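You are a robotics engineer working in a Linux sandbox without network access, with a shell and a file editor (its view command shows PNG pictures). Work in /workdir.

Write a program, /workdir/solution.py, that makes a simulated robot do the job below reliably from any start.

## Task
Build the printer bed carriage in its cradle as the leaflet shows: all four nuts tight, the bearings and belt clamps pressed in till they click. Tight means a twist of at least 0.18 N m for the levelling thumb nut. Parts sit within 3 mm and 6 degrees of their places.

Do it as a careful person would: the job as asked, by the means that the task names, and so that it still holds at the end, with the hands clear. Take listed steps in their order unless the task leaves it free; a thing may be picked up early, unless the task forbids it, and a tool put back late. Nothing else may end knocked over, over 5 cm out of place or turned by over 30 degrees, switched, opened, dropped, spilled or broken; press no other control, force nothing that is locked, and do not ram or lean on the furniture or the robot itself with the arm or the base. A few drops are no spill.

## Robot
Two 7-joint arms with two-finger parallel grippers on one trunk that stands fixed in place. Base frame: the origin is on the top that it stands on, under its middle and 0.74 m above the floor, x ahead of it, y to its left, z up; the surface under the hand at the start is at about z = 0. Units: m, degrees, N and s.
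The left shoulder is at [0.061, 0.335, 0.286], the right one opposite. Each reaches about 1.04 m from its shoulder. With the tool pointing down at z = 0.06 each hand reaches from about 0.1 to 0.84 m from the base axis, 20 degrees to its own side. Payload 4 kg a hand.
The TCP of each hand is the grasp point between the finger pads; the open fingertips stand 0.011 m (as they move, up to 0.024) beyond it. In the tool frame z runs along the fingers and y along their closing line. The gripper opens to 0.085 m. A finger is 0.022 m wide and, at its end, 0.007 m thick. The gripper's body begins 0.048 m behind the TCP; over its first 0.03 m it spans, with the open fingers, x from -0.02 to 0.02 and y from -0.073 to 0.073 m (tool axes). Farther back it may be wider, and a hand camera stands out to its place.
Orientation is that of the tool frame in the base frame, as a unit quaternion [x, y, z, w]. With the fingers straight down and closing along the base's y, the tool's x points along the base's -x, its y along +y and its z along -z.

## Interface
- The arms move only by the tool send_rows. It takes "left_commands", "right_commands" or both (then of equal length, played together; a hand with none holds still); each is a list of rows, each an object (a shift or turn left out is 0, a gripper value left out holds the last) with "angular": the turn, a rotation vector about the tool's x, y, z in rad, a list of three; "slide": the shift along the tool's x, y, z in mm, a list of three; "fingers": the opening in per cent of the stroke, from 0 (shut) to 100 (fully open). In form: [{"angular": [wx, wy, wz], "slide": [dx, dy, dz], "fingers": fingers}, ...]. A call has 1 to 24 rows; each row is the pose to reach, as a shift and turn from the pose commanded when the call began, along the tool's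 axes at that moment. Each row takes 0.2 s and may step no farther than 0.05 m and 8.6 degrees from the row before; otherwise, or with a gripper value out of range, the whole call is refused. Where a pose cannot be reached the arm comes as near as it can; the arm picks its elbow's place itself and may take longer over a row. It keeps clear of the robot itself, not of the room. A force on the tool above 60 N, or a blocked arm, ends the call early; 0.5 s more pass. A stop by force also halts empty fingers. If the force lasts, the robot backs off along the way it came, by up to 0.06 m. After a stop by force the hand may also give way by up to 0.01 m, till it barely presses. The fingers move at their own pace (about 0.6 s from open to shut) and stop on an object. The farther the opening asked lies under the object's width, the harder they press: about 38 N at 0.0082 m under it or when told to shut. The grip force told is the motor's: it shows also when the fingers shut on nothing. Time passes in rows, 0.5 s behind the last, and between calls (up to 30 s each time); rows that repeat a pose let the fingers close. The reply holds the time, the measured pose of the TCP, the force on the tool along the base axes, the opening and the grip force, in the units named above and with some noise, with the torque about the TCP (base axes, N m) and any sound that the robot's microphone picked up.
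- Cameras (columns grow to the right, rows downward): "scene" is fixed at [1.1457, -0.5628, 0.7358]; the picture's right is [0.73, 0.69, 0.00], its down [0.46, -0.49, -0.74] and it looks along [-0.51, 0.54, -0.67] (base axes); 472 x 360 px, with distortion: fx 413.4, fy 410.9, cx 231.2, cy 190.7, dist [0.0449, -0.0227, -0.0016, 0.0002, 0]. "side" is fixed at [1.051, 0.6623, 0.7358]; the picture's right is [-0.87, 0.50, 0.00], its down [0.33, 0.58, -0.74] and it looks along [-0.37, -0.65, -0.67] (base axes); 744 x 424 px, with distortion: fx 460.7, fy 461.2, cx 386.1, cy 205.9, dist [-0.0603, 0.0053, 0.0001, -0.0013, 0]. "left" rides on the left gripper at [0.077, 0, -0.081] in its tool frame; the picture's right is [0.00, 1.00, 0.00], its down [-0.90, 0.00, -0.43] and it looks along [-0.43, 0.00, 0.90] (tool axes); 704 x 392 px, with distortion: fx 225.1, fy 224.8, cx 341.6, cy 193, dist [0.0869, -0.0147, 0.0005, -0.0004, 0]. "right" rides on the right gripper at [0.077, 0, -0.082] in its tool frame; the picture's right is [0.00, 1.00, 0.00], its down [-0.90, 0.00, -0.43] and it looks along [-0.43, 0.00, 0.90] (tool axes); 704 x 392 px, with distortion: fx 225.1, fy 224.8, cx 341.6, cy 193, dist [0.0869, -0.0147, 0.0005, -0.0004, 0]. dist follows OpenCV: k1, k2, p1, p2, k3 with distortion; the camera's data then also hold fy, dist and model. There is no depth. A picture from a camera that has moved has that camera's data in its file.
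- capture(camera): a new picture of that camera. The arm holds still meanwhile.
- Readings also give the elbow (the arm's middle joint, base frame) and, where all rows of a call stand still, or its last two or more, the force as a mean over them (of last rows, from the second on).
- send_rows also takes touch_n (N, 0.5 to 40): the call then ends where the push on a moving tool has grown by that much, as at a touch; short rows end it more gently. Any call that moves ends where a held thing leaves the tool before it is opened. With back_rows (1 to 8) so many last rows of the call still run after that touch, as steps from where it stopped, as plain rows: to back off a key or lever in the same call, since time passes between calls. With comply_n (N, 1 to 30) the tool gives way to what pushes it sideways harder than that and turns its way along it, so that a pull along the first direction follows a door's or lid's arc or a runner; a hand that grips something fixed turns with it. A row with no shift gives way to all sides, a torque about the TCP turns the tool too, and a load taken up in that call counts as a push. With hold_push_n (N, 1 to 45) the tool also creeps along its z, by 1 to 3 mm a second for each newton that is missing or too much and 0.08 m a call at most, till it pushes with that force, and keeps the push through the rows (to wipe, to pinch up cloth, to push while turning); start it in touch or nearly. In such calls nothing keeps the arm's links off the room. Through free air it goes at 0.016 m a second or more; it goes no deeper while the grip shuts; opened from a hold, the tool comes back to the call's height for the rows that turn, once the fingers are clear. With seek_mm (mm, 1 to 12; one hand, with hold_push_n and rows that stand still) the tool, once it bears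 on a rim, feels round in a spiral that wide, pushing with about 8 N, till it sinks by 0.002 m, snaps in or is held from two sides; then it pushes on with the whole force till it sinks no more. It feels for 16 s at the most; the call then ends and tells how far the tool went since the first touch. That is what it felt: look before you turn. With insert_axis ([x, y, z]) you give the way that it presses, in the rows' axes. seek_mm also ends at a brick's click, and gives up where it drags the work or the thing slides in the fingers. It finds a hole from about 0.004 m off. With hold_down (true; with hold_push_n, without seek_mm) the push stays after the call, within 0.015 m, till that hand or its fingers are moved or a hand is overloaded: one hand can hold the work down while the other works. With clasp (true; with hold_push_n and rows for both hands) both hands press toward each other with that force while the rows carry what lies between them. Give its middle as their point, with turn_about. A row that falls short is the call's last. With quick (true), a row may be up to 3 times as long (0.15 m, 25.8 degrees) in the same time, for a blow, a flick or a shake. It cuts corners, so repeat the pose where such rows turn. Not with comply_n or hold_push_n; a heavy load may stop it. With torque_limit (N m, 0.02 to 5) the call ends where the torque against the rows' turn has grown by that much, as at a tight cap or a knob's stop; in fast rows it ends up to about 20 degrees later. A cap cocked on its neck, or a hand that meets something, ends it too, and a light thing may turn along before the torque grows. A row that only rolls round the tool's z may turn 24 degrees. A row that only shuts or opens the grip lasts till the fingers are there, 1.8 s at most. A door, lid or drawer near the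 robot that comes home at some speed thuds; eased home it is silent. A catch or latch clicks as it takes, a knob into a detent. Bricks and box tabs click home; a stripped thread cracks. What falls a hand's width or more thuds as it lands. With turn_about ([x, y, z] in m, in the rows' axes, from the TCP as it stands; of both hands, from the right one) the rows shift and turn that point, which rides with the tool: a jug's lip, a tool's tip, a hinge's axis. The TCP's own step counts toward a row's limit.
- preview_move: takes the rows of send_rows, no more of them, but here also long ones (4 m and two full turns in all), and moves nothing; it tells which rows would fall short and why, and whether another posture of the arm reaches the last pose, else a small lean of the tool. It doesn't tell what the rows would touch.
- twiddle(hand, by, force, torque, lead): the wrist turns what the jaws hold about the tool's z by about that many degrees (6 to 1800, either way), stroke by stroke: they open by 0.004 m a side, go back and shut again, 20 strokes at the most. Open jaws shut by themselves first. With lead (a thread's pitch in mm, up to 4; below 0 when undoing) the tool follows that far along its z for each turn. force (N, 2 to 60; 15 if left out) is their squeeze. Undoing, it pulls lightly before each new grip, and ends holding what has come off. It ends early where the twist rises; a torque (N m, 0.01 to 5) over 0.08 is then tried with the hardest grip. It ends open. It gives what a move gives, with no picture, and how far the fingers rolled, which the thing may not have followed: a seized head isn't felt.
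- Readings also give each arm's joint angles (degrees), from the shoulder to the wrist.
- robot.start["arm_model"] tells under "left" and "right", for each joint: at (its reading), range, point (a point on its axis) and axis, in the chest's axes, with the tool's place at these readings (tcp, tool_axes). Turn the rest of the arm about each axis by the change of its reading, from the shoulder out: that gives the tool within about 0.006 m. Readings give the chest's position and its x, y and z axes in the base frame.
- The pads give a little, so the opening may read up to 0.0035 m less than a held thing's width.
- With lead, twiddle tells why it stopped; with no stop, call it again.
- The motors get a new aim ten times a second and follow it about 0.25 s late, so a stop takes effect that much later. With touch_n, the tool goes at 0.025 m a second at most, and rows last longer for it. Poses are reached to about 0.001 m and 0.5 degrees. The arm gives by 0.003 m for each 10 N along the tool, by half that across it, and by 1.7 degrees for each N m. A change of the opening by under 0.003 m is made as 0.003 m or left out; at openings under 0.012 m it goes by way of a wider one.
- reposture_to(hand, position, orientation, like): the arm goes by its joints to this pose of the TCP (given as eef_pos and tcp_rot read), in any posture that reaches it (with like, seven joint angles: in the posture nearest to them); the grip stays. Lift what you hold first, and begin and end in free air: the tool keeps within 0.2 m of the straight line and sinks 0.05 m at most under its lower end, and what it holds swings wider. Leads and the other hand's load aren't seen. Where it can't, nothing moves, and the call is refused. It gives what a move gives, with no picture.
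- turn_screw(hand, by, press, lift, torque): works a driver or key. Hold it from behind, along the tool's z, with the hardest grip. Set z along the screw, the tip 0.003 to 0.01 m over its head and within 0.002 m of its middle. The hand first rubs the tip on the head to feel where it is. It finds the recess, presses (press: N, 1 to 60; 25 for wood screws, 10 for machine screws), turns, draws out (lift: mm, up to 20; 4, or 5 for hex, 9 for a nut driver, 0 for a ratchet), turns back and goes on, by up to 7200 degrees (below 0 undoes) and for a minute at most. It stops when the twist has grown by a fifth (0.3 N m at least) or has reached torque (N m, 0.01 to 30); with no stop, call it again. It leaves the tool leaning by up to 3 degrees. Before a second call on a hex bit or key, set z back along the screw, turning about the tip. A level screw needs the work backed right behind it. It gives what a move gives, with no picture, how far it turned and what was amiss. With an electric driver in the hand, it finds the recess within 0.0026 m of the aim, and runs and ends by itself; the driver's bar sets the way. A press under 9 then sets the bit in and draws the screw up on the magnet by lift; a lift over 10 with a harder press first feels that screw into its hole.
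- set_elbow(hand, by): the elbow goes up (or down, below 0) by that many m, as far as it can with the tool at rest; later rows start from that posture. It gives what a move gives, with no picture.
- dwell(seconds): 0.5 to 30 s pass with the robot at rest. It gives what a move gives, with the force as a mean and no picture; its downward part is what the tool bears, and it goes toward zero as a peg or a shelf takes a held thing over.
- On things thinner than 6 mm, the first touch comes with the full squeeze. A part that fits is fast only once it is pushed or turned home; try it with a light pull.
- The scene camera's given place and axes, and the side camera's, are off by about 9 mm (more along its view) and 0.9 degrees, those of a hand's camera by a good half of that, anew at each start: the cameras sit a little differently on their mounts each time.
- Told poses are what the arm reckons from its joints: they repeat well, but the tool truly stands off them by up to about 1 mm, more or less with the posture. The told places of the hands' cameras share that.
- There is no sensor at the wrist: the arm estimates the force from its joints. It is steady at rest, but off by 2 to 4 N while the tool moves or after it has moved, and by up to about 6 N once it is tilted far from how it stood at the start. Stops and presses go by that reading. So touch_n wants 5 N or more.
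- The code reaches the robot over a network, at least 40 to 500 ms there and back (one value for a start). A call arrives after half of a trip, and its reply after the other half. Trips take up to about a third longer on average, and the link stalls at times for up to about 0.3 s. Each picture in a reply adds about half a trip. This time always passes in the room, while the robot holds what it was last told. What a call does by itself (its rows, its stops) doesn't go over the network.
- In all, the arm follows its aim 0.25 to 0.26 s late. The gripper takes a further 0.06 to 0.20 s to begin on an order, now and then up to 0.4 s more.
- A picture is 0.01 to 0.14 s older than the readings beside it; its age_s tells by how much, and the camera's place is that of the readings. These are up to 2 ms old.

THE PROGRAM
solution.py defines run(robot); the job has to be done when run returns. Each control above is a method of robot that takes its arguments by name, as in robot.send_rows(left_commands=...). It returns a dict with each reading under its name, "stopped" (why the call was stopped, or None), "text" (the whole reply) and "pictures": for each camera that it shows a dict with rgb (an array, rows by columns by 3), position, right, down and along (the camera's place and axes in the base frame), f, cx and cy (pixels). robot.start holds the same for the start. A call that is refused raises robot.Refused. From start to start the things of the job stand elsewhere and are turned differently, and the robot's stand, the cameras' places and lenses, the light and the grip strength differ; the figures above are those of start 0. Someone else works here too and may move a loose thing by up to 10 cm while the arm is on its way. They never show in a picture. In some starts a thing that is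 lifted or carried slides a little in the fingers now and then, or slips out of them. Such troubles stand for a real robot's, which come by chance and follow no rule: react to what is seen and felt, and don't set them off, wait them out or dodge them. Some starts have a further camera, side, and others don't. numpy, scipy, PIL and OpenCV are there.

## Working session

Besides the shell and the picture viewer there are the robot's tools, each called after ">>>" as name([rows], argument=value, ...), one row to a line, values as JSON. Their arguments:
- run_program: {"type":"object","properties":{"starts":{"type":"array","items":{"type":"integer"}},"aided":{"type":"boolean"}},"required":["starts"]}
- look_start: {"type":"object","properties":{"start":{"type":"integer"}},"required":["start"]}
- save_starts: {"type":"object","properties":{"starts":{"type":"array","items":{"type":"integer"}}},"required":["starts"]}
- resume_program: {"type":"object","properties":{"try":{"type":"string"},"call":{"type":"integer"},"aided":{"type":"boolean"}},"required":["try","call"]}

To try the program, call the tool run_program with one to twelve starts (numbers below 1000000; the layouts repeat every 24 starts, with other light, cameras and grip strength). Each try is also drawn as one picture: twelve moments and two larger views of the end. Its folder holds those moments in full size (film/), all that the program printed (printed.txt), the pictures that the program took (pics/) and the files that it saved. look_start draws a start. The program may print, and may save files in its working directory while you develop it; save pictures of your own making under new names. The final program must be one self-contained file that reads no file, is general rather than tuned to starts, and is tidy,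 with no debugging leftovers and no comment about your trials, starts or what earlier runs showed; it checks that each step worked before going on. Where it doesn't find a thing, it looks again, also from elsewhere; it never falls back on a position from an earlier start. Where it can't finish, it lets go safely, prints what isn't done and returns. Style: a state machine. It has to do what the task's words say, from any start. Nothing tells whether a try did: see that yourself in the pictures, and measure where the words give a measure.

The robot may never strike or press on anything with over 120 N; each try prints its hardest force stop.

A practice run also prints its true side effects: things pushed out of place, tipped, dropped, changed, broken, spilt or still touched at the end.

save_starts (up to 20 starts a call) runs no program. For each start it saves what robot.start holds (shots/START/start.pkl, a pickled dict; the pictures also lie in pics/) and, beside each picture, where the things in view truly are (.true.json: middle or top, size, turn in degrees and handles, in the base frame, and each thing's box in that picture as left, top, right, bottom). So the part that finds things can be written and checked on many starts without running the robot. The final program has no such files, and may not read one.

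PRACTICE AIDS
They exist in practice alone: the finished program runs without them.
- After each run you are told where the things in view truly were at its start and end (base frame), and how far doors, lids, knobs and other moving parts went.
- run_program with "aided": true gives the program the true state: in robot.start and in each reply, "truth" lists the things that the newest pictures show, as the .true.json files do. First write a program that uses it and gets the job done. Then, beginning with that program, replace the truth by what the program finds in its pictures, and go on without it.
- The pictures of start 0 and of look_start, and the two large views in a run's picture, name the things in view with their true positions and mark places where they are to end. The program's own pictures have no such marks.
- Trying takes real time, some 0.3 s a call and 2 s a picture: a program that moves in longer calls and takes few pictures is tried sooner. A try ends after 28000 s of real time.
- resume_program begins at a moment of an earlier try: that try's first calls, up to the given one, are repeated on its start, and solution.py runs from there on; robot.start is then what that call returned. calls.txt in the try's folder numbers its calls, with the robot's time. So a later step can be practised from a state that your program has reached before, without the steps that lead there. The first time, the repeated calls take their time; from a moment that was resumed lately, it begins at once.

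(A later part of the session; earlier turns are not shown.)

>>> run_program(starts=[240,241,242,243,244,245,246,247,248,249,250,251])

```text
start 240: the program ran to its end; ended at 2649 s after 1185 calls; force stops 0; side effects: none; picture: runs/036_start240/film.png
truly, at the start (base frame, m): heated bed middle [0.745, -0.249, 0.017], turned 92.0 degrees; levelling spring middle [0.621, -0.111, 0.01], turned -41.0 degrees; levelling spring middle [0.575, 0.116, 0.01], turned -86.0 degrees; levelling spring middle [0.595, -0.251, 0.01], turned 16.0 degrees; levelling spring middle [0.542, -0.29, 0.01], turned -25.0 degrees; carriage plate middle [0.687, 0.358, 0.009], turned 1.0 degrees; levelling thumb nut middle [0.493, 0.234, 0.007], turned 101.0 degrees; levelling thumb nut middle [0.474, 0.076, 0.007], turned 55.0 degrees; levelling thumb nut middle [0.498, 0.39, 0.007], turned -35.0 degrees; levelling thumb nut middle [0.517, 0.164, 0.007], turned 167.0 degrees; linear bearing middle [0.472, -0.034, 0.008], turned 153.0 degrees; belt clamp middle [0.839, 0.19, 0.008], turned 72.0 degrees; linear bearing middle [0.491, -0.374, 0.008], turned 101.0 degrees; belt clamp middle [0.565, -0.025, 0.008], turned -10.0 degrees; leaflet middle [0.288, 0.066, 0.133], turned 91.0 degrees; bearing rest middle [0.505, -0.145, 0.006], turned 90.0 degrees
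truly, at the end (base frame, m): heated bed middle [0.689, 0.069, 0.027], turned 90.0 degrees; levelling spring middle [0.626, -0.016, 0.023], turned -101.0 degrees; levelling spring middle [0.626, 0.155, 0.023], turned -175.0 degrees; levelling spring middle [0.753, -0.016, 0.023], turned -28.0 degrees; levelling spring middle [0.753, 0.154, 0.023], turned -24.0 degrees; carriage plate middle [0.69, 0.069, 0.042], turned -90.0 degrees; levelling thumb nut middle [0.752, 0.154, 0.043], turned -179.0 degrees; levelling thumb nut middle [0.752, -0.016, 0.043], turned -31.0 degrees; levelling thumb nut middle [0.626, -0.016, 0.043], turned -108.0 degrees; levelling thumb nut middle [0.626, 0.154, 0.043], turned 52.0 degrees; linear bearing middle [0.646, 0.069, 0.048], turned 90.0 degrees; belt clamp middle [0.69, 0.092, 0.047], turned 89.0 degrees; linear bearing middle [0.734, 0.069, 0.048], turned 90.0 degrees; belt clamp middle [0.69, 0.046, 0.047], turned 90.0 degrees; small stock carton middle [0.26, 0.47, 0.045], turned 90.0 degrees; small stock carton middle [0.26, 0.71, 0.045], turned 87.0 degrees
Trouble: the belt clamp is not where it should be.
The bed carriage is built.

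start 241: the program ran to its end; ended at 2729 s after 1286 calls; force stops 0; side effects: none; picture: runs/036_start241/film.png
truly, at the start (base frame, m): heated bed middle [0.749, -0.397, 0.017], turned -1.0 degrees; levelling spring middle [0.525, -0.349, 0.01], turned 124.0 degrees; levelling spring middle [0.624, -0.308, 0.01], turned 102.0 degrees; levelling spring middle [0.449, -0.33, 0.01], turned 16.0 degrees; levelling spring middle [0.732, -0.532, 0.01], turned -65.0 degrees; carriage plate middle [0.819, 0.166, 0.009], turned 90.0 degrees; levelling thumb nut middle [0.604, -0.142, 0.007], turned 63.0 degrees; levelling thumb nut middle [0.688, 0.094, 0.007], turned -45.0 degrees; levelling thumb nut middle [0.56, -0.047, 0.007], turned 29.0 degrees; levelling thumb nut middle [0.691, 0.345, 0.007], turned 138.0 degrees; linear bearing middle [0.54, -0.118, 0.008], turned 161.0 degrees; belt clamp middle [0.47, -0.15, 0.008], turned 128.0 degrees; linear bearing middle [0.689, -0.142, 0.018], turned 142.0 degrees; belt clamp middle [0.676, 0.174, 0.008], turned -43.0 degrees; bearing rest middle [0.555, -0.295, 0.006], turned 90.0 degrees; leaflet middle [0.334, -0.075, 0.133], turned 90.0 degrees
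truly, at the end (base frame, m): heated bed middle [0.74, -0.08, 0.027], turned 89.0 degrees; levelling spring middle [0.678, 0.007, 0.023], turned 47.0 degrees; levelling spring middle [0.676, -0.164, 0.023], turned 23.0 degrees; levelling spring middle [0.805, 0.005, 0.023], turned 59.0 degrees; levelling spring middle [0.802, -0.165, 0.023], turned -49.0 degrees; carriage plate middle [0.74, -0.079, 0.042], turned 89.0 degrees; levelling thumb nut middle [0.804, 0.004, 0.043], turned -10.0 degrees; levelling thumb nut middle [0.678, 0.006, 0.043], turned -70.0 degrees; levelling thumb nut middle [0.802, -0.166, 0.043], turned 62.0 degrees; levelling thumb nut middle [0.676, -0.164, 0.043], turned 86.0 degrees; linear bearing middle [0.696, -0.079, 0.048], turned -91.0 degrees; belt clamp middle [0.74, -0.102, 0.047], turned 89.0 degrees; linear bearing middle [0.784, -0.08, 0.048], turned 89.0 degrees; belt clamp middle [0.74, -0.056, 0.047], turned 90.0 degrees; small stock carton middle [0.31, 0.56, 0.045], turned 87.0 degrees; small stock carton middle [0.31, 0.32, 0.045], turned 90.0 degrees
Trouble: the right arm did not arrive: stopped in row 5 (right hand): the held thing left the tool; the commanded pose is now the measured one.
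The bed carriage is built.

start 242: the program ran to its end; ended at 2514 s after 1169 calls; force stops 0; side effects: none; picture: runs/036_start242/film.png
truly, at the start (base frame, m): heated bed middle [0.686, -0.161, 0.017], turned 92.0 degrees; levelling spring middle [0.58, -0.115, 0.01], turned 68.0 degrees; levelling spring middle [0.371, -0.213, 0.01], turned 155.0 degrees; levelling spring middle [0.543, -0.146, 0.01], turned 163.0 degrees; levelling spring middle [0.523, -0.014, 0.01], turned 179.0 degrees; carriage plate middle [0.709, 0.357, 0.009], turned -6.0 degrees; levelling thumb nut middle [0.553, 0.25, 0.007], turned -105.0 degrees; levelling thumb nut middle [0.663, 0.222, 0.007], turned -166.0 degrees; levelling thumb nut middle [0.513, 0.386, 0.007], turned -122.0 degrees; levelling thumb nut middle [0.452, 0.451, 0.007], turned 102.0 degrees; linear bearing middle [0.487, 0.276, 0.008], turned -166.0 degrees; belt clamp middle [0.714, 0.209, 0.008], turned 64.0 degrees; linear bearing middle [0.488, 0.17, 0.008], turned 46.0 degrees; belt clamp middle [0.549, 0.448, 0.008], turned -47.0 degrees; bearing rest middle [0.455, -0.145, 0.006], turned 90.0 degrees; leaflet middle [0.265, 0.083, 0.133], turned 86.0 degrees
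truly, at the end (base frame, m): heated bed middle [0.64, 0.07, 0.027], turned 89.0 degrees; levelling spring middle [0.577, -0.015, 0.023], turned 6.0 degrees; levelling spring middle [0.703, -0.016, 0.023], turned 92.0 degrees; levelling spring middle [0.704, 0.154, 0.023], turned 69.0 degrees; levelling spring middle [0.579, 0.156, 0.023], turned 84.0 degrees; carriage plate middle [0.641, 0.069, 0.042], turned 89.0 degrees; levelling thumb nut middle [0.578, 0.156, 0.043], turned -174.0 degrees; levelling thumb nut middle [0.702, -0.016, 0.043], turned -159.0 degrees; levelling thumb nut middle [0.704, 0.154, 0.043], turned 152.0 degrees; levelling thumb nut middle [0.576, -0.014, 0.043], turned -12.0 degrees; linear bearing middle [0.597, 0.07, 0.048], turned 89.0 degrees; belt clamp middle [0.64, 0.046, 0.047], turned -91.0 degrees; linear bearing middle [0.685, 0.069, 0.048], turned -91.0 degrees; belt clamp middle [0.641, 0.092, 0.047], turned 89.0 degrees; small stock carton middle [0.21, 0.47, 0.045], turned 90.0 degrees; small stock carton middle [0.21, 0.71, 0.045], turned 87.0 degrees
Trouble: the linear bearing slipped out of the fingers.
The bed carriage is built.

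start 243: the program ran to its end; ended at 2629 s after 1240 calls; force stops 0; side effects: none; picture: runs/036_start243/film.png
truly, at the start (base frame, m): heated bed middle [0.762, -0.301, 0.017], turned 99.0 degrees; levelling spring middle [0.499, -0.328, 0.01], turned -110.0 degrees; levelling spring middle [0.747, -0.162, 0.01], turned -67.0 degrees; levelling spring middle [0.533, -0.013, 0.01], turned 179.0 degrees; levelling spring middle [0.584, 0.035, 0.01], turned 130.0 degrees; carriage plate middle [0.722, 0.193, 0.009], turned -7.0 degrees; levelling thumb nut middle [0.465, -0.11, 0.007], turned 132.0 degrees; levelling thumb nut middle [0.806, 0.002, 0.007], turned 175.0 degrees; levelling thumb nut middle [0.487, -0.002, 0.007], turned 95.0 degrees; levelling thumb nut middle [0.792, 0.343, 0.007], turned -63.0 degrees; linear bearing middle [0.604, -0.305, 0.008], turned 104.0 degrees; belt clamp middle [0.515, 0.218, 0.008], turned -78.0 degrees; linear bearing middle [0.575, -0.121, 0.008], turned 91.0 degrees; belt clamp middle [0.447, 0.347, 0.008], turned -88.0 degrees; bearing rest middle [0.505, -0.245, 0.006], turned 90.0 degrees; leaflet middle [0.292, -0.027, 0.133], turned 89.0 degrees
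truly, at the end (base frame, m): heated bed middle [0.69, -0.029, 0.027], turned 90.0 degrees; levelling spring middle [0.754, 0.055, 0.023], turned -96.0 degrees; levelling spring middle [0.754, -0.115, 0.023], turned 180.0 degrees; levelling spring middle [0.628, -0.116, 0.023], turned 99.0 degrees; levelling spring middle [0.628, 0.055, 0.023], turned 94.0 degrees; carriage plate middle [0.691, -0.03, 0.042], turned 90.0 degrees; levelling thumb nut middle [0.627, -0.115, 0.043], turned 57.0 degrees; levelling thumb nut middle [0.753, -0.114, 0.043], turned 160.0 degrees; levelling thumb nut middle [0.627, 0.055, 0.043], turned -40.0 degrees; levelling thumb nut middle [0.753, 0.056, 0.043], turned -170.0 degrees; linear bearing middle [0.735, -0.03, 0.048], turned -90.0 degrees; belt clamp middle [0.691, -0.053, 0.047], turned -90.0 degrees; linear bearing middle [0.647, -0.03, 0.048], turned 90.0 degrees; belt clamp middle [0.691, -0.007, 0.047], turned -90.0 degrees; small stock carton middle [0.26, 0.61, 0.045], turned 87.0 degrees; small stock carton middle [0.26, 0.37, 0.045], turned 90.0 degrees
The bed carriage is built.

start 244: the program ran to its end; ended at 2276 s after 1199 calls; force stops 0; side effects: none; picture: runs/036_start244/film.png
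truly, at the start (base frame, m): heated bed middle [0.782, -0.268, 0.017], turned 91.0 degrees; levelling spring middle [0.663, -0.302, 0.01], turned 173.0 degrees; levelling spring middle [0.646, -0.339, 0.01], turned 139.0 degrees; levelling spring middle [0.587, 0.04, 0.01], turned -173.0 degrees; levelling spring middle [0.561, 0.125, 0.01], turned -142.0 degrees; carriage plate middle [0.776, 0.22, 0.009], turned 73.0 degrees; levelling thumb nut middle [0.611, 0.291, 0.007], turned 121.0 degrees; levelling thumb nut middle [0.504, 0.213, 0.007], turned -160.0 degrees; levelling thumb nut middle [0.518, 0.049, 0.007], turned 111.0 degrees; levelling thumb nut middle [0.58, 0.229, 0.007], turned -164.0 degrees; linear bearing middle [0.554, -0.01, 0.008], turned 87.0 degrees; belt clamp middle [0.468, 0.353, 0.008], turned -130.0 degrees; linear bearing middle [0.538, -0.153, 0.008], turned -19.0 degrees; belt clamp middle [0.645, 0.181, 0.008], turned -157.0 degrees; leaflet middle [0.346, -0.073, 0.133], turned 87.0 degrees; small stock carton middle [0.31, 0.37, 0.045], turned 90.0 degrees
truly, at the end (base frame, m): heated bed middle [0.74, -0.03, 0.027], turned 90.0 degrees; levelling spring middle [0.677, -0.115, 0.023], turned 96.0 degrees; levelling spring middle [0.804, -0.116, 0.023], turned 64.0 degrees; levelling spring middle [0.679, 0.056, 0.023], turned 138.0 degrees; levelling spring middle [0.804, 0.053, 0.023], turned -85.0 degrees; carriage plate middle [0.741, -0.031, 0.042], turned 89.0 degrees; levelling thumb nut middle [0.804, 0.054, 0.043], turned 124.0 degrees; levelling thumb nut middle [0.676, -0.115, 0.043], turned 174.0 degrees; levelling thumb nut middle [0.802, -0.116, 0.043], turned 131.0 degrees; levelling thumb nut middle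 [0.678, 0.055, 0.043], turned 126.0 degrees; linear bearing middle [0.697, -0.03, 0.048], turned 89.0 degrees; belt clamp middle [0.741, -0.008, 0.047], turned -90.0 degrees; linear bearing middle [0.785, -0.031, 0.048], turned -90.0 degrees; belt clamp middle [0.741, -0.054, 0.047], turned 90.0 degrees; small stock carton middle [0.31, 0.61, 0.045], turned 87.0 degrees; small stock carton middle [0.31, 0.37, 0.045], turned 90.0 degrees
The bed carriage is built.

start 245: the program ran to its end; ended at 2773 s after 1262 calls; force stops 0; side effects: none; picture: runs/036_start245/film.png
truly, at the start (base frame, m): heated bed middle [0.764, -0.263, 0.017], turned -15.0 degrees; levelling spring middle [0.55, -0.013, 0.01], turned -81.0 degrees; levelling spring middle [0.567, -0.18, 0.01], turned -28.0 degrees; levelling spring middle [0.616, -0.18, 0.01], turned 70.0 degrees; levelling spring middle [0.684, -0.433, 0.01], turned 9.0 degrees; carriage plate middle [0.72, 0.32, 0.009], turned 92.0 degrees; levelling thumb nut middle [0.587, 0.336, 0.007], turned 155.0 degrees; levelling thumb nut middle [0.555, 0.054, 0.007], turned 14.0 degrees; levelling thumb nut middle [0.448, 0.226, 0.007], turned -4.0 degrees; levelling thumb nut middle [0.483, 0.281, 0.007], turned -93.0 degrees; linear bearing middle [0.743, -0.013, 0.018], turned -173.0 degrees; belt clamp middle [0.642, 0.177, 0.008], turned 166.0 degrees; linear bearing middle [0.527, -0.31, 0.008], turned -178.0 degrees; belt clamp middle [0.725, 0.133, 0.008], turned 168.0 degrees; leaflet middle [0.39, -0.072, 0.133], turned 89.0 degrees; bearing rest middle [0.555, -0.245, 0.006], turned 90.0 degrees
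truly, at the end (base frame, m): heated bed middle [0.74, -0.03, 0.027], turned -90.0 degrees; levelling spring middle [0.803, -0.116, 0.023], turned 172.0 degrees; levelling spring middle [0.678, 0.055, 0.023], turned -65.0 degrees; levelling spring middle [0.677, -0.114, 0.023], turned -5.0 degrees; levelling spring middle [0.805, 0.054, 0.023], turned 99.0 degrees; carriage plate middle [0.741, -0.03, 0.042], turned 89.0 degrees; levelling thumb nut middle [0.804, 0.054, 0.043], turned 38.0 degrees; levelling thumb nut middle [0.802, -0.116, 0.043], turned -72.0 degrees; levelling thumb nut middle [0.678, 0.055, 0.043], turned -132.0 degrees; levelling thumb nut middle [0.676, -0.115, 0.043], turned 165.0 degrees; linear bearing middle [0.697, -0.03, 0.048], turned -91.0 degrees; belt clamp middle [0.741, -0.007, 0.047], turned -91.0 degrees; linear bearing middle [0.785, -0.031, 0.048], turned -91.0 degrees; belt clamp middle [0.741, -0.053, 0.047], turned 89.0 degrees; small stock carton middle [0.31, 0.61, 0.045], turned 87.0 degrees; small stock carton middle [0.31, 0.37, 0.045], turned 90.0 degrees
The bed carriage is built.

start 246: the program ran to its end; ended at 2905 s after 1310 calls; force stops 0; side effects: none; picture: runs/036_start246/film.png
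truly, at the start (base frame, m): heated bed middle [0.709, -0.235, 0.017], turned -74.0 degrees; levelling spring middle [0.527, -0.005, 0.01], turned -104.0 degrees; levelling spring middle [0.541, -0.344, 0.01], turned -17.0 degrees; levelling spring middle [0.562, -0.13, 0.01], turned 104.0 degrees; levelling spring middle [0.826, 0.019, 0.01], turned -42.0 degrees; carriage plate middle [0.663, 0.36, 0.009], turned 67.0 degrees; levelling thumb nut middle [0.53, 0.185, 0.007], turned -73.0 degrees; levelling thumb nut middle [0.771, 0.171, 0.007], turned -45.0 degrees; levelling thumb nut middle [0.441, 0.431, 0.007], turned -106.0 degrees; levelling thumb nut middle [0.485, 0.115, 0.007], turned -118.0 degrees; linear bearing middle [0.679, 0.035, 0.018], turned -116.0 degrees; belt clamp middle [0.476, 0.217, 0.008], turned 8.0 degrees; linear bearing middle [0.477, -0.025, 0.008], turned -168.0 degrees; belt clamp middle [0.515, 0.347, 0.008], turned 4.0 degrees; leaflet middle [0.303, 0.006, 0.133], turned 88.0 degrees; bearing rest middle [0.505, -0.195, 0.006], turned 90.0 degrees
truly, at the end (base frame, m): heated bed middle [0.69, 0.02, 0.027], turned -90.0 degrees; levelling spring middle [0.628, 0.105, 0.023], turned 167.0 degrees; levelling spring middle [0.755, 0.103, 0.023], turned -18.0 degrees; levelling spring middle [0.627, -0.065, 0.023], turned 44.0 degrees; levelling spring middle [0.753, -0.067, 0.023], turned -123.0 degrees; carriage plate middle [0.691, 0.02, 0.042], turned 89.0 degrees; levelling thumb nut middle [0.628, 0.105, 0.043], turned 179.0 degrees; levelling thumb nut middle [0.753, -0.066, 0.043], turned 9.0 degrees; levelling thumb nut middle [0.627, -0.065, 0.043], turned -80.0 degrees; levelling thumb nut middle [0.754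, 0.104, 0.043], turned 160.0 degrees; linear bearing middle [0.735, 0.02, 0.048], turned -90.0 degrees; belt clamp middle [0.69, -0.003, 0.047], turned 89.0 degrees; linear bearing middle [0.647, 0.021, 0.048], turned 89.0 degrees; belt clamp middle [0.691, 0.043, 0.047], turned 89.0 degrees; small stock carton middle [0.26, 0.66, 0.045], turned 87.0 degrees; small stock carton middle [0.26, 0.42, 0.045], turned 90.0 degrees
Trouble: the fingers missed the levelling spring.
The bed carriage is built.

start 247: the program ran to its end; ended at 2479 s after 1252 calls; force stops 0; side effects: none; picture: runs/036_start247/film.png
truly, at the start (base frame, m): heated bed middle [0.331, -0.945, 0.017], turned 129.0 degrees; levelling spring middle [0.084, -0.903, 0.01], turned -117.0 degrees; levelling spring middle [0.061, -0.565, 0.01], turned 77.0 degrees; levelling spring middle [0.265, -0.744, 0.01], turned -19.0 degrees; levelling spring middle [0.173, -0.743, 0.01], turned 169.0 degrees; carriage plate middle [0.335, -0.323, 0.009], turned -99.0 degrees; levelling thumb nut middle [0.186, -0.375, 0.007], turned -93.0 degrees; levelling thumb nut middle [0.121, -0.219, 0.007], turned -25.0 degrees; levelling thumb nut middle [0.259, -0.153, 0.007], turned 145.0 degrees; levelling thumb nut middle [0.151, -0.104, 0.007], turned -162.0 degrees; linear bearing middle [0.292, -0.685, 0.017], turned 111.0 degrees; belt clamp middle [0.411, -0.572, 0.008], turned 1.0 degrees; linear bearing middle [0.165, -0.868, 0.008], turned -108.0 degrees; belt clamp middle [0.11, -0.47, 0.008], turned -84.0 degrees; back strap middle [0.281, 0.079, 0.009], turned 178.0 degrees; leaflet middle [-0.09, -0.696, 0.133], turned 86.0 degrees
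truly, at the end (base frame, m): heated bed middle [0.29, -0.58, 0.027], turned 89.0 degrees; levelling spring middle [0.228, -0.495, 0.023], turned -163.0 degrees; levelling spring middle [0.354, -0.497, 0.023], turned 77.0 degrees; levelling spring middle [0.353, -0.666, 0.023], turned -19.0 degrees; levelling spring middle [0.226, -0.665, 0.023], turned 79.0 degrees; carriage plate middle [0.291, -0.58, 0.042], turned -91.0 degrees; levelling thumb nut middle [0.354, -0.495, 0.043], turned 77.0 degrees; levelling thumb nut middle [0.352, -0.665, 0.043], turned -165.0 degrees; levelling thumb nut middle [0.228, -0.494, 0.043], turned 48.0 degrees; levelling thumb nut middle [0.226, -0.664, 0.043], turned 97.0 degrees; linear bearing middle [0.247, -0.58, 0.048], turned 89.0 degrees; belt clamp middle [0.29, -0.603, 0.047], turned -91.0 degrees; linear bearing middle [0.335, -0.581, 0.048], turned -91.0 degrees; belt clamp middle [0.291, -0.557, 0.047], turned -91.0 degrees
Trouble: the right arm did not arrive: stopped in row 5 (right hand): the held thing left the tool; the commanded pose is now the measured one.
The bed carriage is built.

start 248: the program ran to its end; ended at 2376 s after 1104 calls; force stops 0; side effects: none; picture: runs/036_start248/film.png
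truly, at the start (base frame, m): heated bed middle [0.637, -0.24, 0.017], turned 20.0 degrees; levelling spring middle [0.688, -0.378, 0.01], turned -65.0 degrees; levelling spring middle [0.458, -0.101, 0.01], turned -175.0 degrees; levelling spring middle [0.491, -0.25, 0.01], turned -165.0 degrees; levelling spring middle [0.318, -0.26, 0.01], turned 100.0 degrees; carriage plate middle [0.618, 0.352, 0.009], turned 82.0 degrees; levelling thumb nut middle [0.407, 0.231, 0.007], turned -93.0 degrees; levelling thumb nut middle [0.524, -0.038, 0.007], turned 67.0 degrees; levelling thumb nut middle [0.516, 0.126, 0.007], turned 17.0 degrees; levelling thumb nut middle [0.506, 0.2, 0.007], turned -68.0 degrees; linear bearing middle [0.406, -0.243, 0.008], turned 138.0 degrees; belt clamp middle [0.4, 0.107, 0.008], turned 74.0 degrees; linear bearing middle [0.437, -0.005, 0.008], turned 110.0 degrees; belt clamp middle [0.753, 0.14, 0.008], turned -28.0 degrees; bearing rest middle [0.455, -0.195, 0.006], turned 90.0 degrees; leaflet middle [0.25, 0.046, 0.133], turned 92.0 degrees
truly, at the end (base frame, m): heated bed middle [0.64, 0.02, 0.027], turned 89.0 degrees; levelling spring middle [0.703, -0.065, 0.023], turned -96.0 degrees; levelling spring middle [0.578, 0.105, 0.023], turned 94.0 degrees; levelling spring middle [0.576, -0.064, 0.023], turned -137.0 degrees; levelling spring middle [0.705, 0.104, 0.023], turned 10.0 degrees; carriage plate middle [0.641, 0.02, 0.042], turned 89.0 degrees; levelling thumb nut middle [0.576, -0.064, 0.043], turned -119.0 degrees; levelling thumb nut middle [0.702, -0.066, 0.043], turned 87.0 degrees; levelling thumb nut middle [0.578, 0.106, 0.043], turned -52.0 degrees; levelling thumb nut middle [0.704, 0.104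, 0.043], turned -153.0 degrees; linear bearing middle [0.685, 0.019, 0.048], turned -90.0 degrees; belt clamp middle [0.641, 0.043, 0.047], turned 89.0 degrees; linear bearing middle [0.597, 0.021, 0.048], turned 89.0 degrees; belt clamp middle [0.64, -0.003, 0.047], turned -91.0 degrees; small stock carton middle [0.21, 0.66, 0.045], turned 87.0 degrees; small stock carton middle [0.21, 0.42, 0.045], turned 90.0 degrees
The bed carriage is built.

start 249: the program ran to its end; ended at 2540 s after 1302 calls; force stops 0; side effects: none; picture: runs/036_start249/film.png
truly, at the start (base frame, m): heated bed middle [0.784, -0.278, 0.017], turned 11.0 degrees; levelling spring middle [0.726, -0.131, 0.01], turned -30.0 degrees; levelling spring middle [0.575, -0.079, 0.01], turned 13.0 degrees; levelling spring middle [0.494, -0.007, 0.01], turned 163.0 degrees; levelling spring middle [0.493, 0.151, 0.01], turned -23.0 degrees; carriage plate middle [0.744, 0.406, 0.009], turned -81.0 degrees; levelling thumb nut middle [0.582, 0.226, 0.007], turned -171.0 degrees; levelling thumb nut middle [0.562, 0.003, 0.007], turned -155.0 degrees; levelling thumb nut middle [0.663, 0.551, 0.007], turned -91.0 degrees; levelling thumb nut middle [0.534, 0.345, 0.007], turned 169.0 degrees; linear bearing middle [0.877, -0.111, 0.008], turned -34.0 degrees; belt clamp middle [0.663, 0.211, 0.008], turned -45.0 degrees; linear bearing middle [0.522, 0.205, 0.008], turned 128.0 degrees; belt clamp middle [0.712, 0.261, 0.008], turned -108.0 degrees; leaflet middle [0.351, 0.0, 0.133], turned 91.0 degrees; bearing rest middle [0.555, -0.145, 0.006], turned 90.0 degrees
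truly, at the end (base frame, m): heated bed middle [0.74, 0.07, 0.027], turned -90.0 degrees; levelling spring middle [0.678, -0.015, 0.023], turned -61.0 degrees; levelling spring middle [0.679, 0.155, 0.023], turned -79.0 degrees; levelling spring middle [0.805, 0.154, 0.023], turned 118.0 degrees; levelling spring middle [0.804, -0.016, 0.023], turned -99.0 degrees; carriage plate middle [0.741, 0.069, 0.042], turned -90.0 degrees; levelling thumb nut middle [0.678, 0.155, 0.043], turned 75.0 degrees; levelling thumb nut middle [0.803, -0.016, 0.043], turned -140.0 degrees; levelling thumb nut middle [0.677, -0.015, 0.043], turned -65.0 degrees; levelling thumb nut middle [0.804, 0.154, 0.043], turned 72.0 degrees; linear bearing middle [0.785, 0.069, 0.048], turned -90.0 degrees; belt clamp middle [0.741, 0.046, 0.047], turned -91.0 degrees; linear bearing middle [0.697, 0.07, 0.048], turned -90.0 degrees; belt clamp middle [0.741, 0.092, 0.047], turned -90.0 degrees; small stock carton middle [0.31, 0.47, 0.045], turned 90.0 degrees; small stock carton middle [0.31, 0.71, 0.045], turned 87.0 degrees
The bed carriage is built.

start 250: the program ran to its end; ended at 2688 s after 1276 calls; force stops 0; side effects: none; picture: runs/036_start250/film.png
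truly, at the start (base frame, m): heated bed middle [0.74, -0.341, 0.017], turned -1.0 degrees; levelling spring middle [0.521, -0.108, 0.01], turned -70.0 degrees; levelling spring middle [0.439, -0.116, 0.01], turned 74.0 degrees; levelling spring middle [0.803, -0.19, 0.01], turned 105.0 degrees; levelling spring middle [0.518, -0.454, 0.01], turned -6.0 degrees; carriage plate middle [0.73, 0.262, 0.009], turned -56.0 degrees; levelling thumb nut middle [0.548, 0.15, 0.007], turned -7.0 degrees; levelling thumb nut middle [0.663, 0.095, 0.007], turned -60.0 degrees; levelling thumb nut middle [0.477, 0.36, 0.007], turned -108.0 degrees; levelling thumb nut middle [0.54, 0.327, 0.007], turned -6.0 degrees; linear bearing middle [0.744, -0.056, 0.018], turned 82.0 degrees; belt clamp middle [0.438, 0.041, 0.008], turned 122.0 degrees; linear bearing middle [0.49, -0.204, 0.008], turned -16.0 degrees; belt clamp middle [0.749, 0.094, 0.008], turned -64.0 degrees; bearing rest middle [0.505, -0.295, 0.006], turned 90.0 degrees; leaflet middle [0.294, -0.149, 0.133], turned 89.0 degrees
truly, at the end (base frame, m): heated bed middle [0.69, -0.08, 0.027], turned 89.0 degrees; levelling spring middle [0.629, 0.006, 0.023], turned 17.0 degrees; levelling spring middle [0.755, 0.004, 0.023], turned 170.0 degrees; levelling spring middle [0.752, -0.165, 0.023], turned 60.0 degrees; levelling spring middle [0.626, -0.164, 0.023], turned 84.0 degrees; carriage plate middle [0.69, -0.08, 0.042], turned -91.0 degrees; levelling thumb nut middle [0.752, -0.166, 0.043], turned -1.0 degrees; levelling thumb nut middle [0.628, 0.006, 0.043], turned -129.0 degrees; levelling thumb nut middle [0.754, 0.004, 0.043], turned -73.0 degrees; levelling thumb nut middle [0.626, -0.164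, 0.043], turned -15.0 degrees; linear bearing middle [0.734, -0.081, 0.048], turned 89.0 degrees; belt clamp middle [0.691, -0.057, 0.047], turned -91.0 degrees; linear bearing middle [0.646, -0.08, 0.048], turned 89.0 degrees; belt clamp middle [0.69, -0.103, 0.047], turned -91.0 degrees; small stock carton middle [0.26, 0.56, 0.045], turned 87.0 degrees; tapered face pane middle [0.568, 0.726, 0.08], turned 86.0 degrees
Trouble: the levelling spring is not where it should be.
The bed carriage is built.

start 251: the program ran to its end; ended at 2789 s after 1338 calls; force stops 0; side effects: none; picture: runs/036_start251/film.png
truly, at the start (base frame, m): heated bed middle [0.769, -0.197, 0.017], turned 176.0 degrees; levelling spring middle [0.556, -0.358, 0.01], turned -149.0 degrees; levelling spring middle [0.753, -0.059, 0.01], turned -152.0 degrees; levelling spring middle [0.692, -0.318, 0.01], turned 153.0 degrees; levelling spring middle [0.538, -0.052, 0.01], turned -71.0 degrees; carriage plate middle [0.572, 0.55, 0.009], turned 148.0 degrees; levelling thumb nut middle [0.435, 0.271, 0.007], turned 109.0 degrees; levelling thumb nut middle [0.817, 0.469, 0.007], turned -27.0 degrees; levelling thumb nut middle [0.762, 0.244, 0.007], turned 116.0 degrees; levelling thumb nut middle [0.549, 0.392, 0.007], turned -123.0 degrees; linear bearing middle [0.623, 0.24, 0.008], turned 152.0 degrees; belt clamp middle [0.578, 0.103, 0.008], turned 161.0 degrees; linear bearing middle [0.442, 0.095, 0.008], turned 23.0 degrees; belt clamp middle [0.571, 0.038, 0.008], turned -95.0 degrees; leaflet middle [0.293, 0.077, 0.133], turned 90.0 degrees; bearing rest middle [0.505, -0.145, 0.006], turned 90.0 degrees
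truly, at the end (base frame, m): heated bed middle [0.69, 0.07, 0.027], turned -90.0 degrees; levelling spring middle [0.752, -0.015, 0.023], turned -49.0 degrees; levelling spring middle [0.626, -0.014, 0.023], turned 99.0 degrees; levelling spring middle [0.753, 0.154, 0.023], turned -110.0 degrees; levelling spring middle [0.627, 0.154, 0.023], turned -178.0 degrees; carriage plate middle [0.69, 0.07, 0.042], turned 89.0 degrees; levelling thumb nut middle [0.752, -0.016, 0.043], turned 31.0 degrees; levelling thumb nut middle [0.754, 0.154, 0.043], turned -52.0 degrees; levelling thumb nut middle [0.628, 0.155, 0.043], turned 98.0 degrees; levelling thumb nut middle [0.626, -0.015, 0.043], turned 120.0 degrees; linear bearing middle [0.646, 0.07, 0.048], turned 89.0 degrees; belt clamp middle [0.69, 0.093, 0.047], turned -91.0 degrees; linear bearing middle [0.734, 0.069, 0.048], turned 89.0 degrees; belt clamp middle [0.69, 0.047, 0.047], turned 89.0 degrees; small stock carton middle [0.26, 0.47, 0.045], turned 90.0 degrees; small stock carton middle [0.26, 0.71, 0.045], turned 87.0 degrees
Trouble: the right arm did not arrive: stopped in row 18 (right hand): the held thing left the tool; the commanded pose is now the measured one.
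Trouble: the right arm did not arrive: stopped in row 7 (right hand): the held thing left the tool; the commanded pose is now the measured one.
The bed carriage is built.
```

View /workdir/runs/036_start251/film.png

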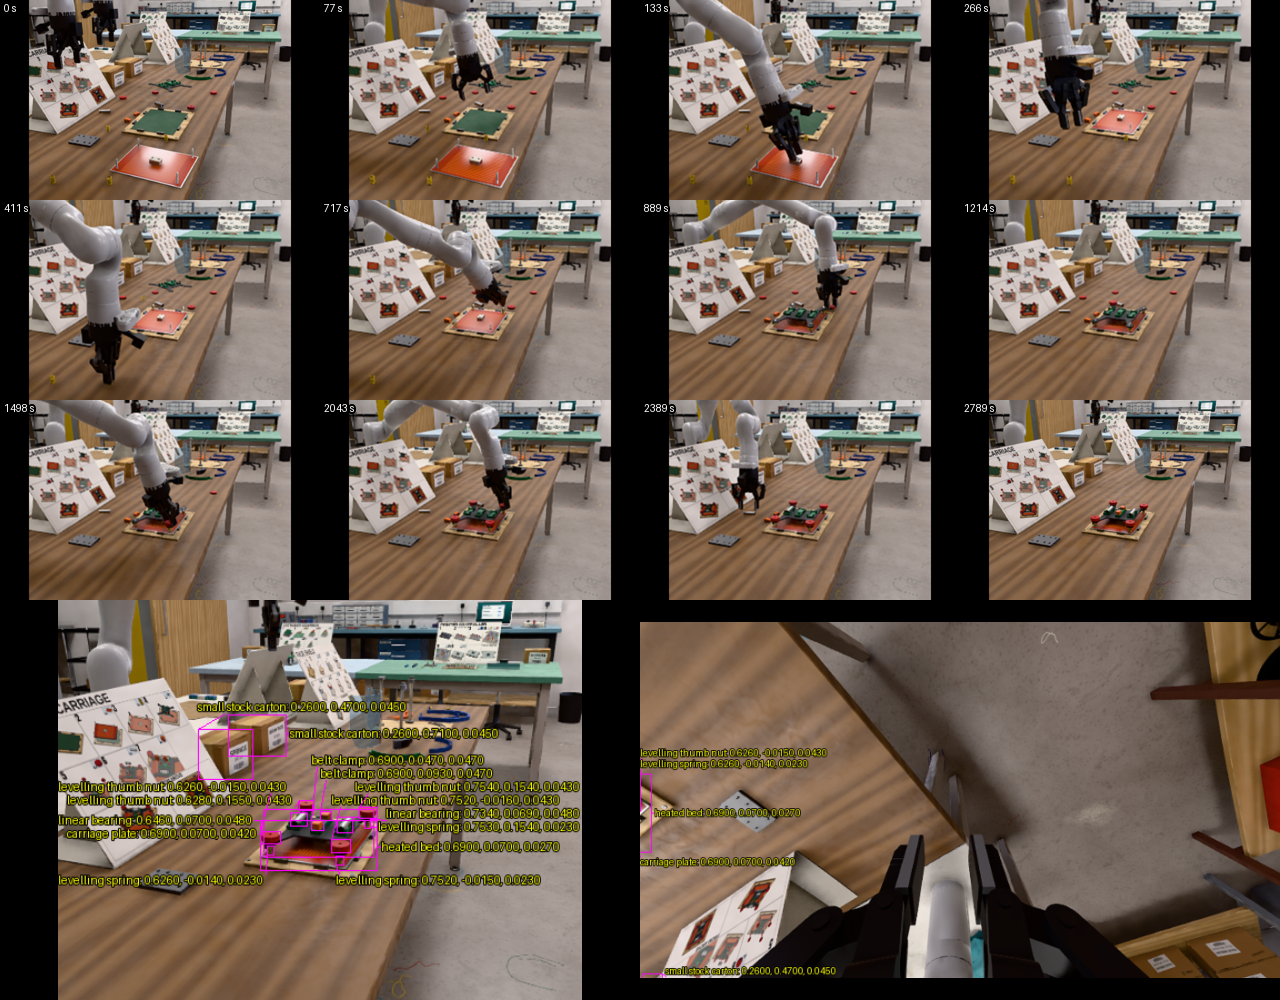

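```bash
cd /workdir && ls runs/036_start251 runs/036_start251/film && grep -n "twiddle" runs/036_start251/calls.txt | head -30; sed -n 1,5p runs/036_start251/calls.txt
```

```text
runs/036_start251:
calls.txt
film
film.png
pics
printed.txt
solution.py

runs/036_start251/film:
00_0s.png
01_77s.png
02_133s.png
03_266s.png
04_411s.png
05_717s.png
06_889s.png
07_1214s.png
08_1498s.png
09_2043s.png
10_2389s.png
11_2789s.png
1 1.5 s send_rows
2 10.0 s reposture_to
3 11.4 s send_rows
4 19.2 s reposture_to
5 24.8 s send_rows
```

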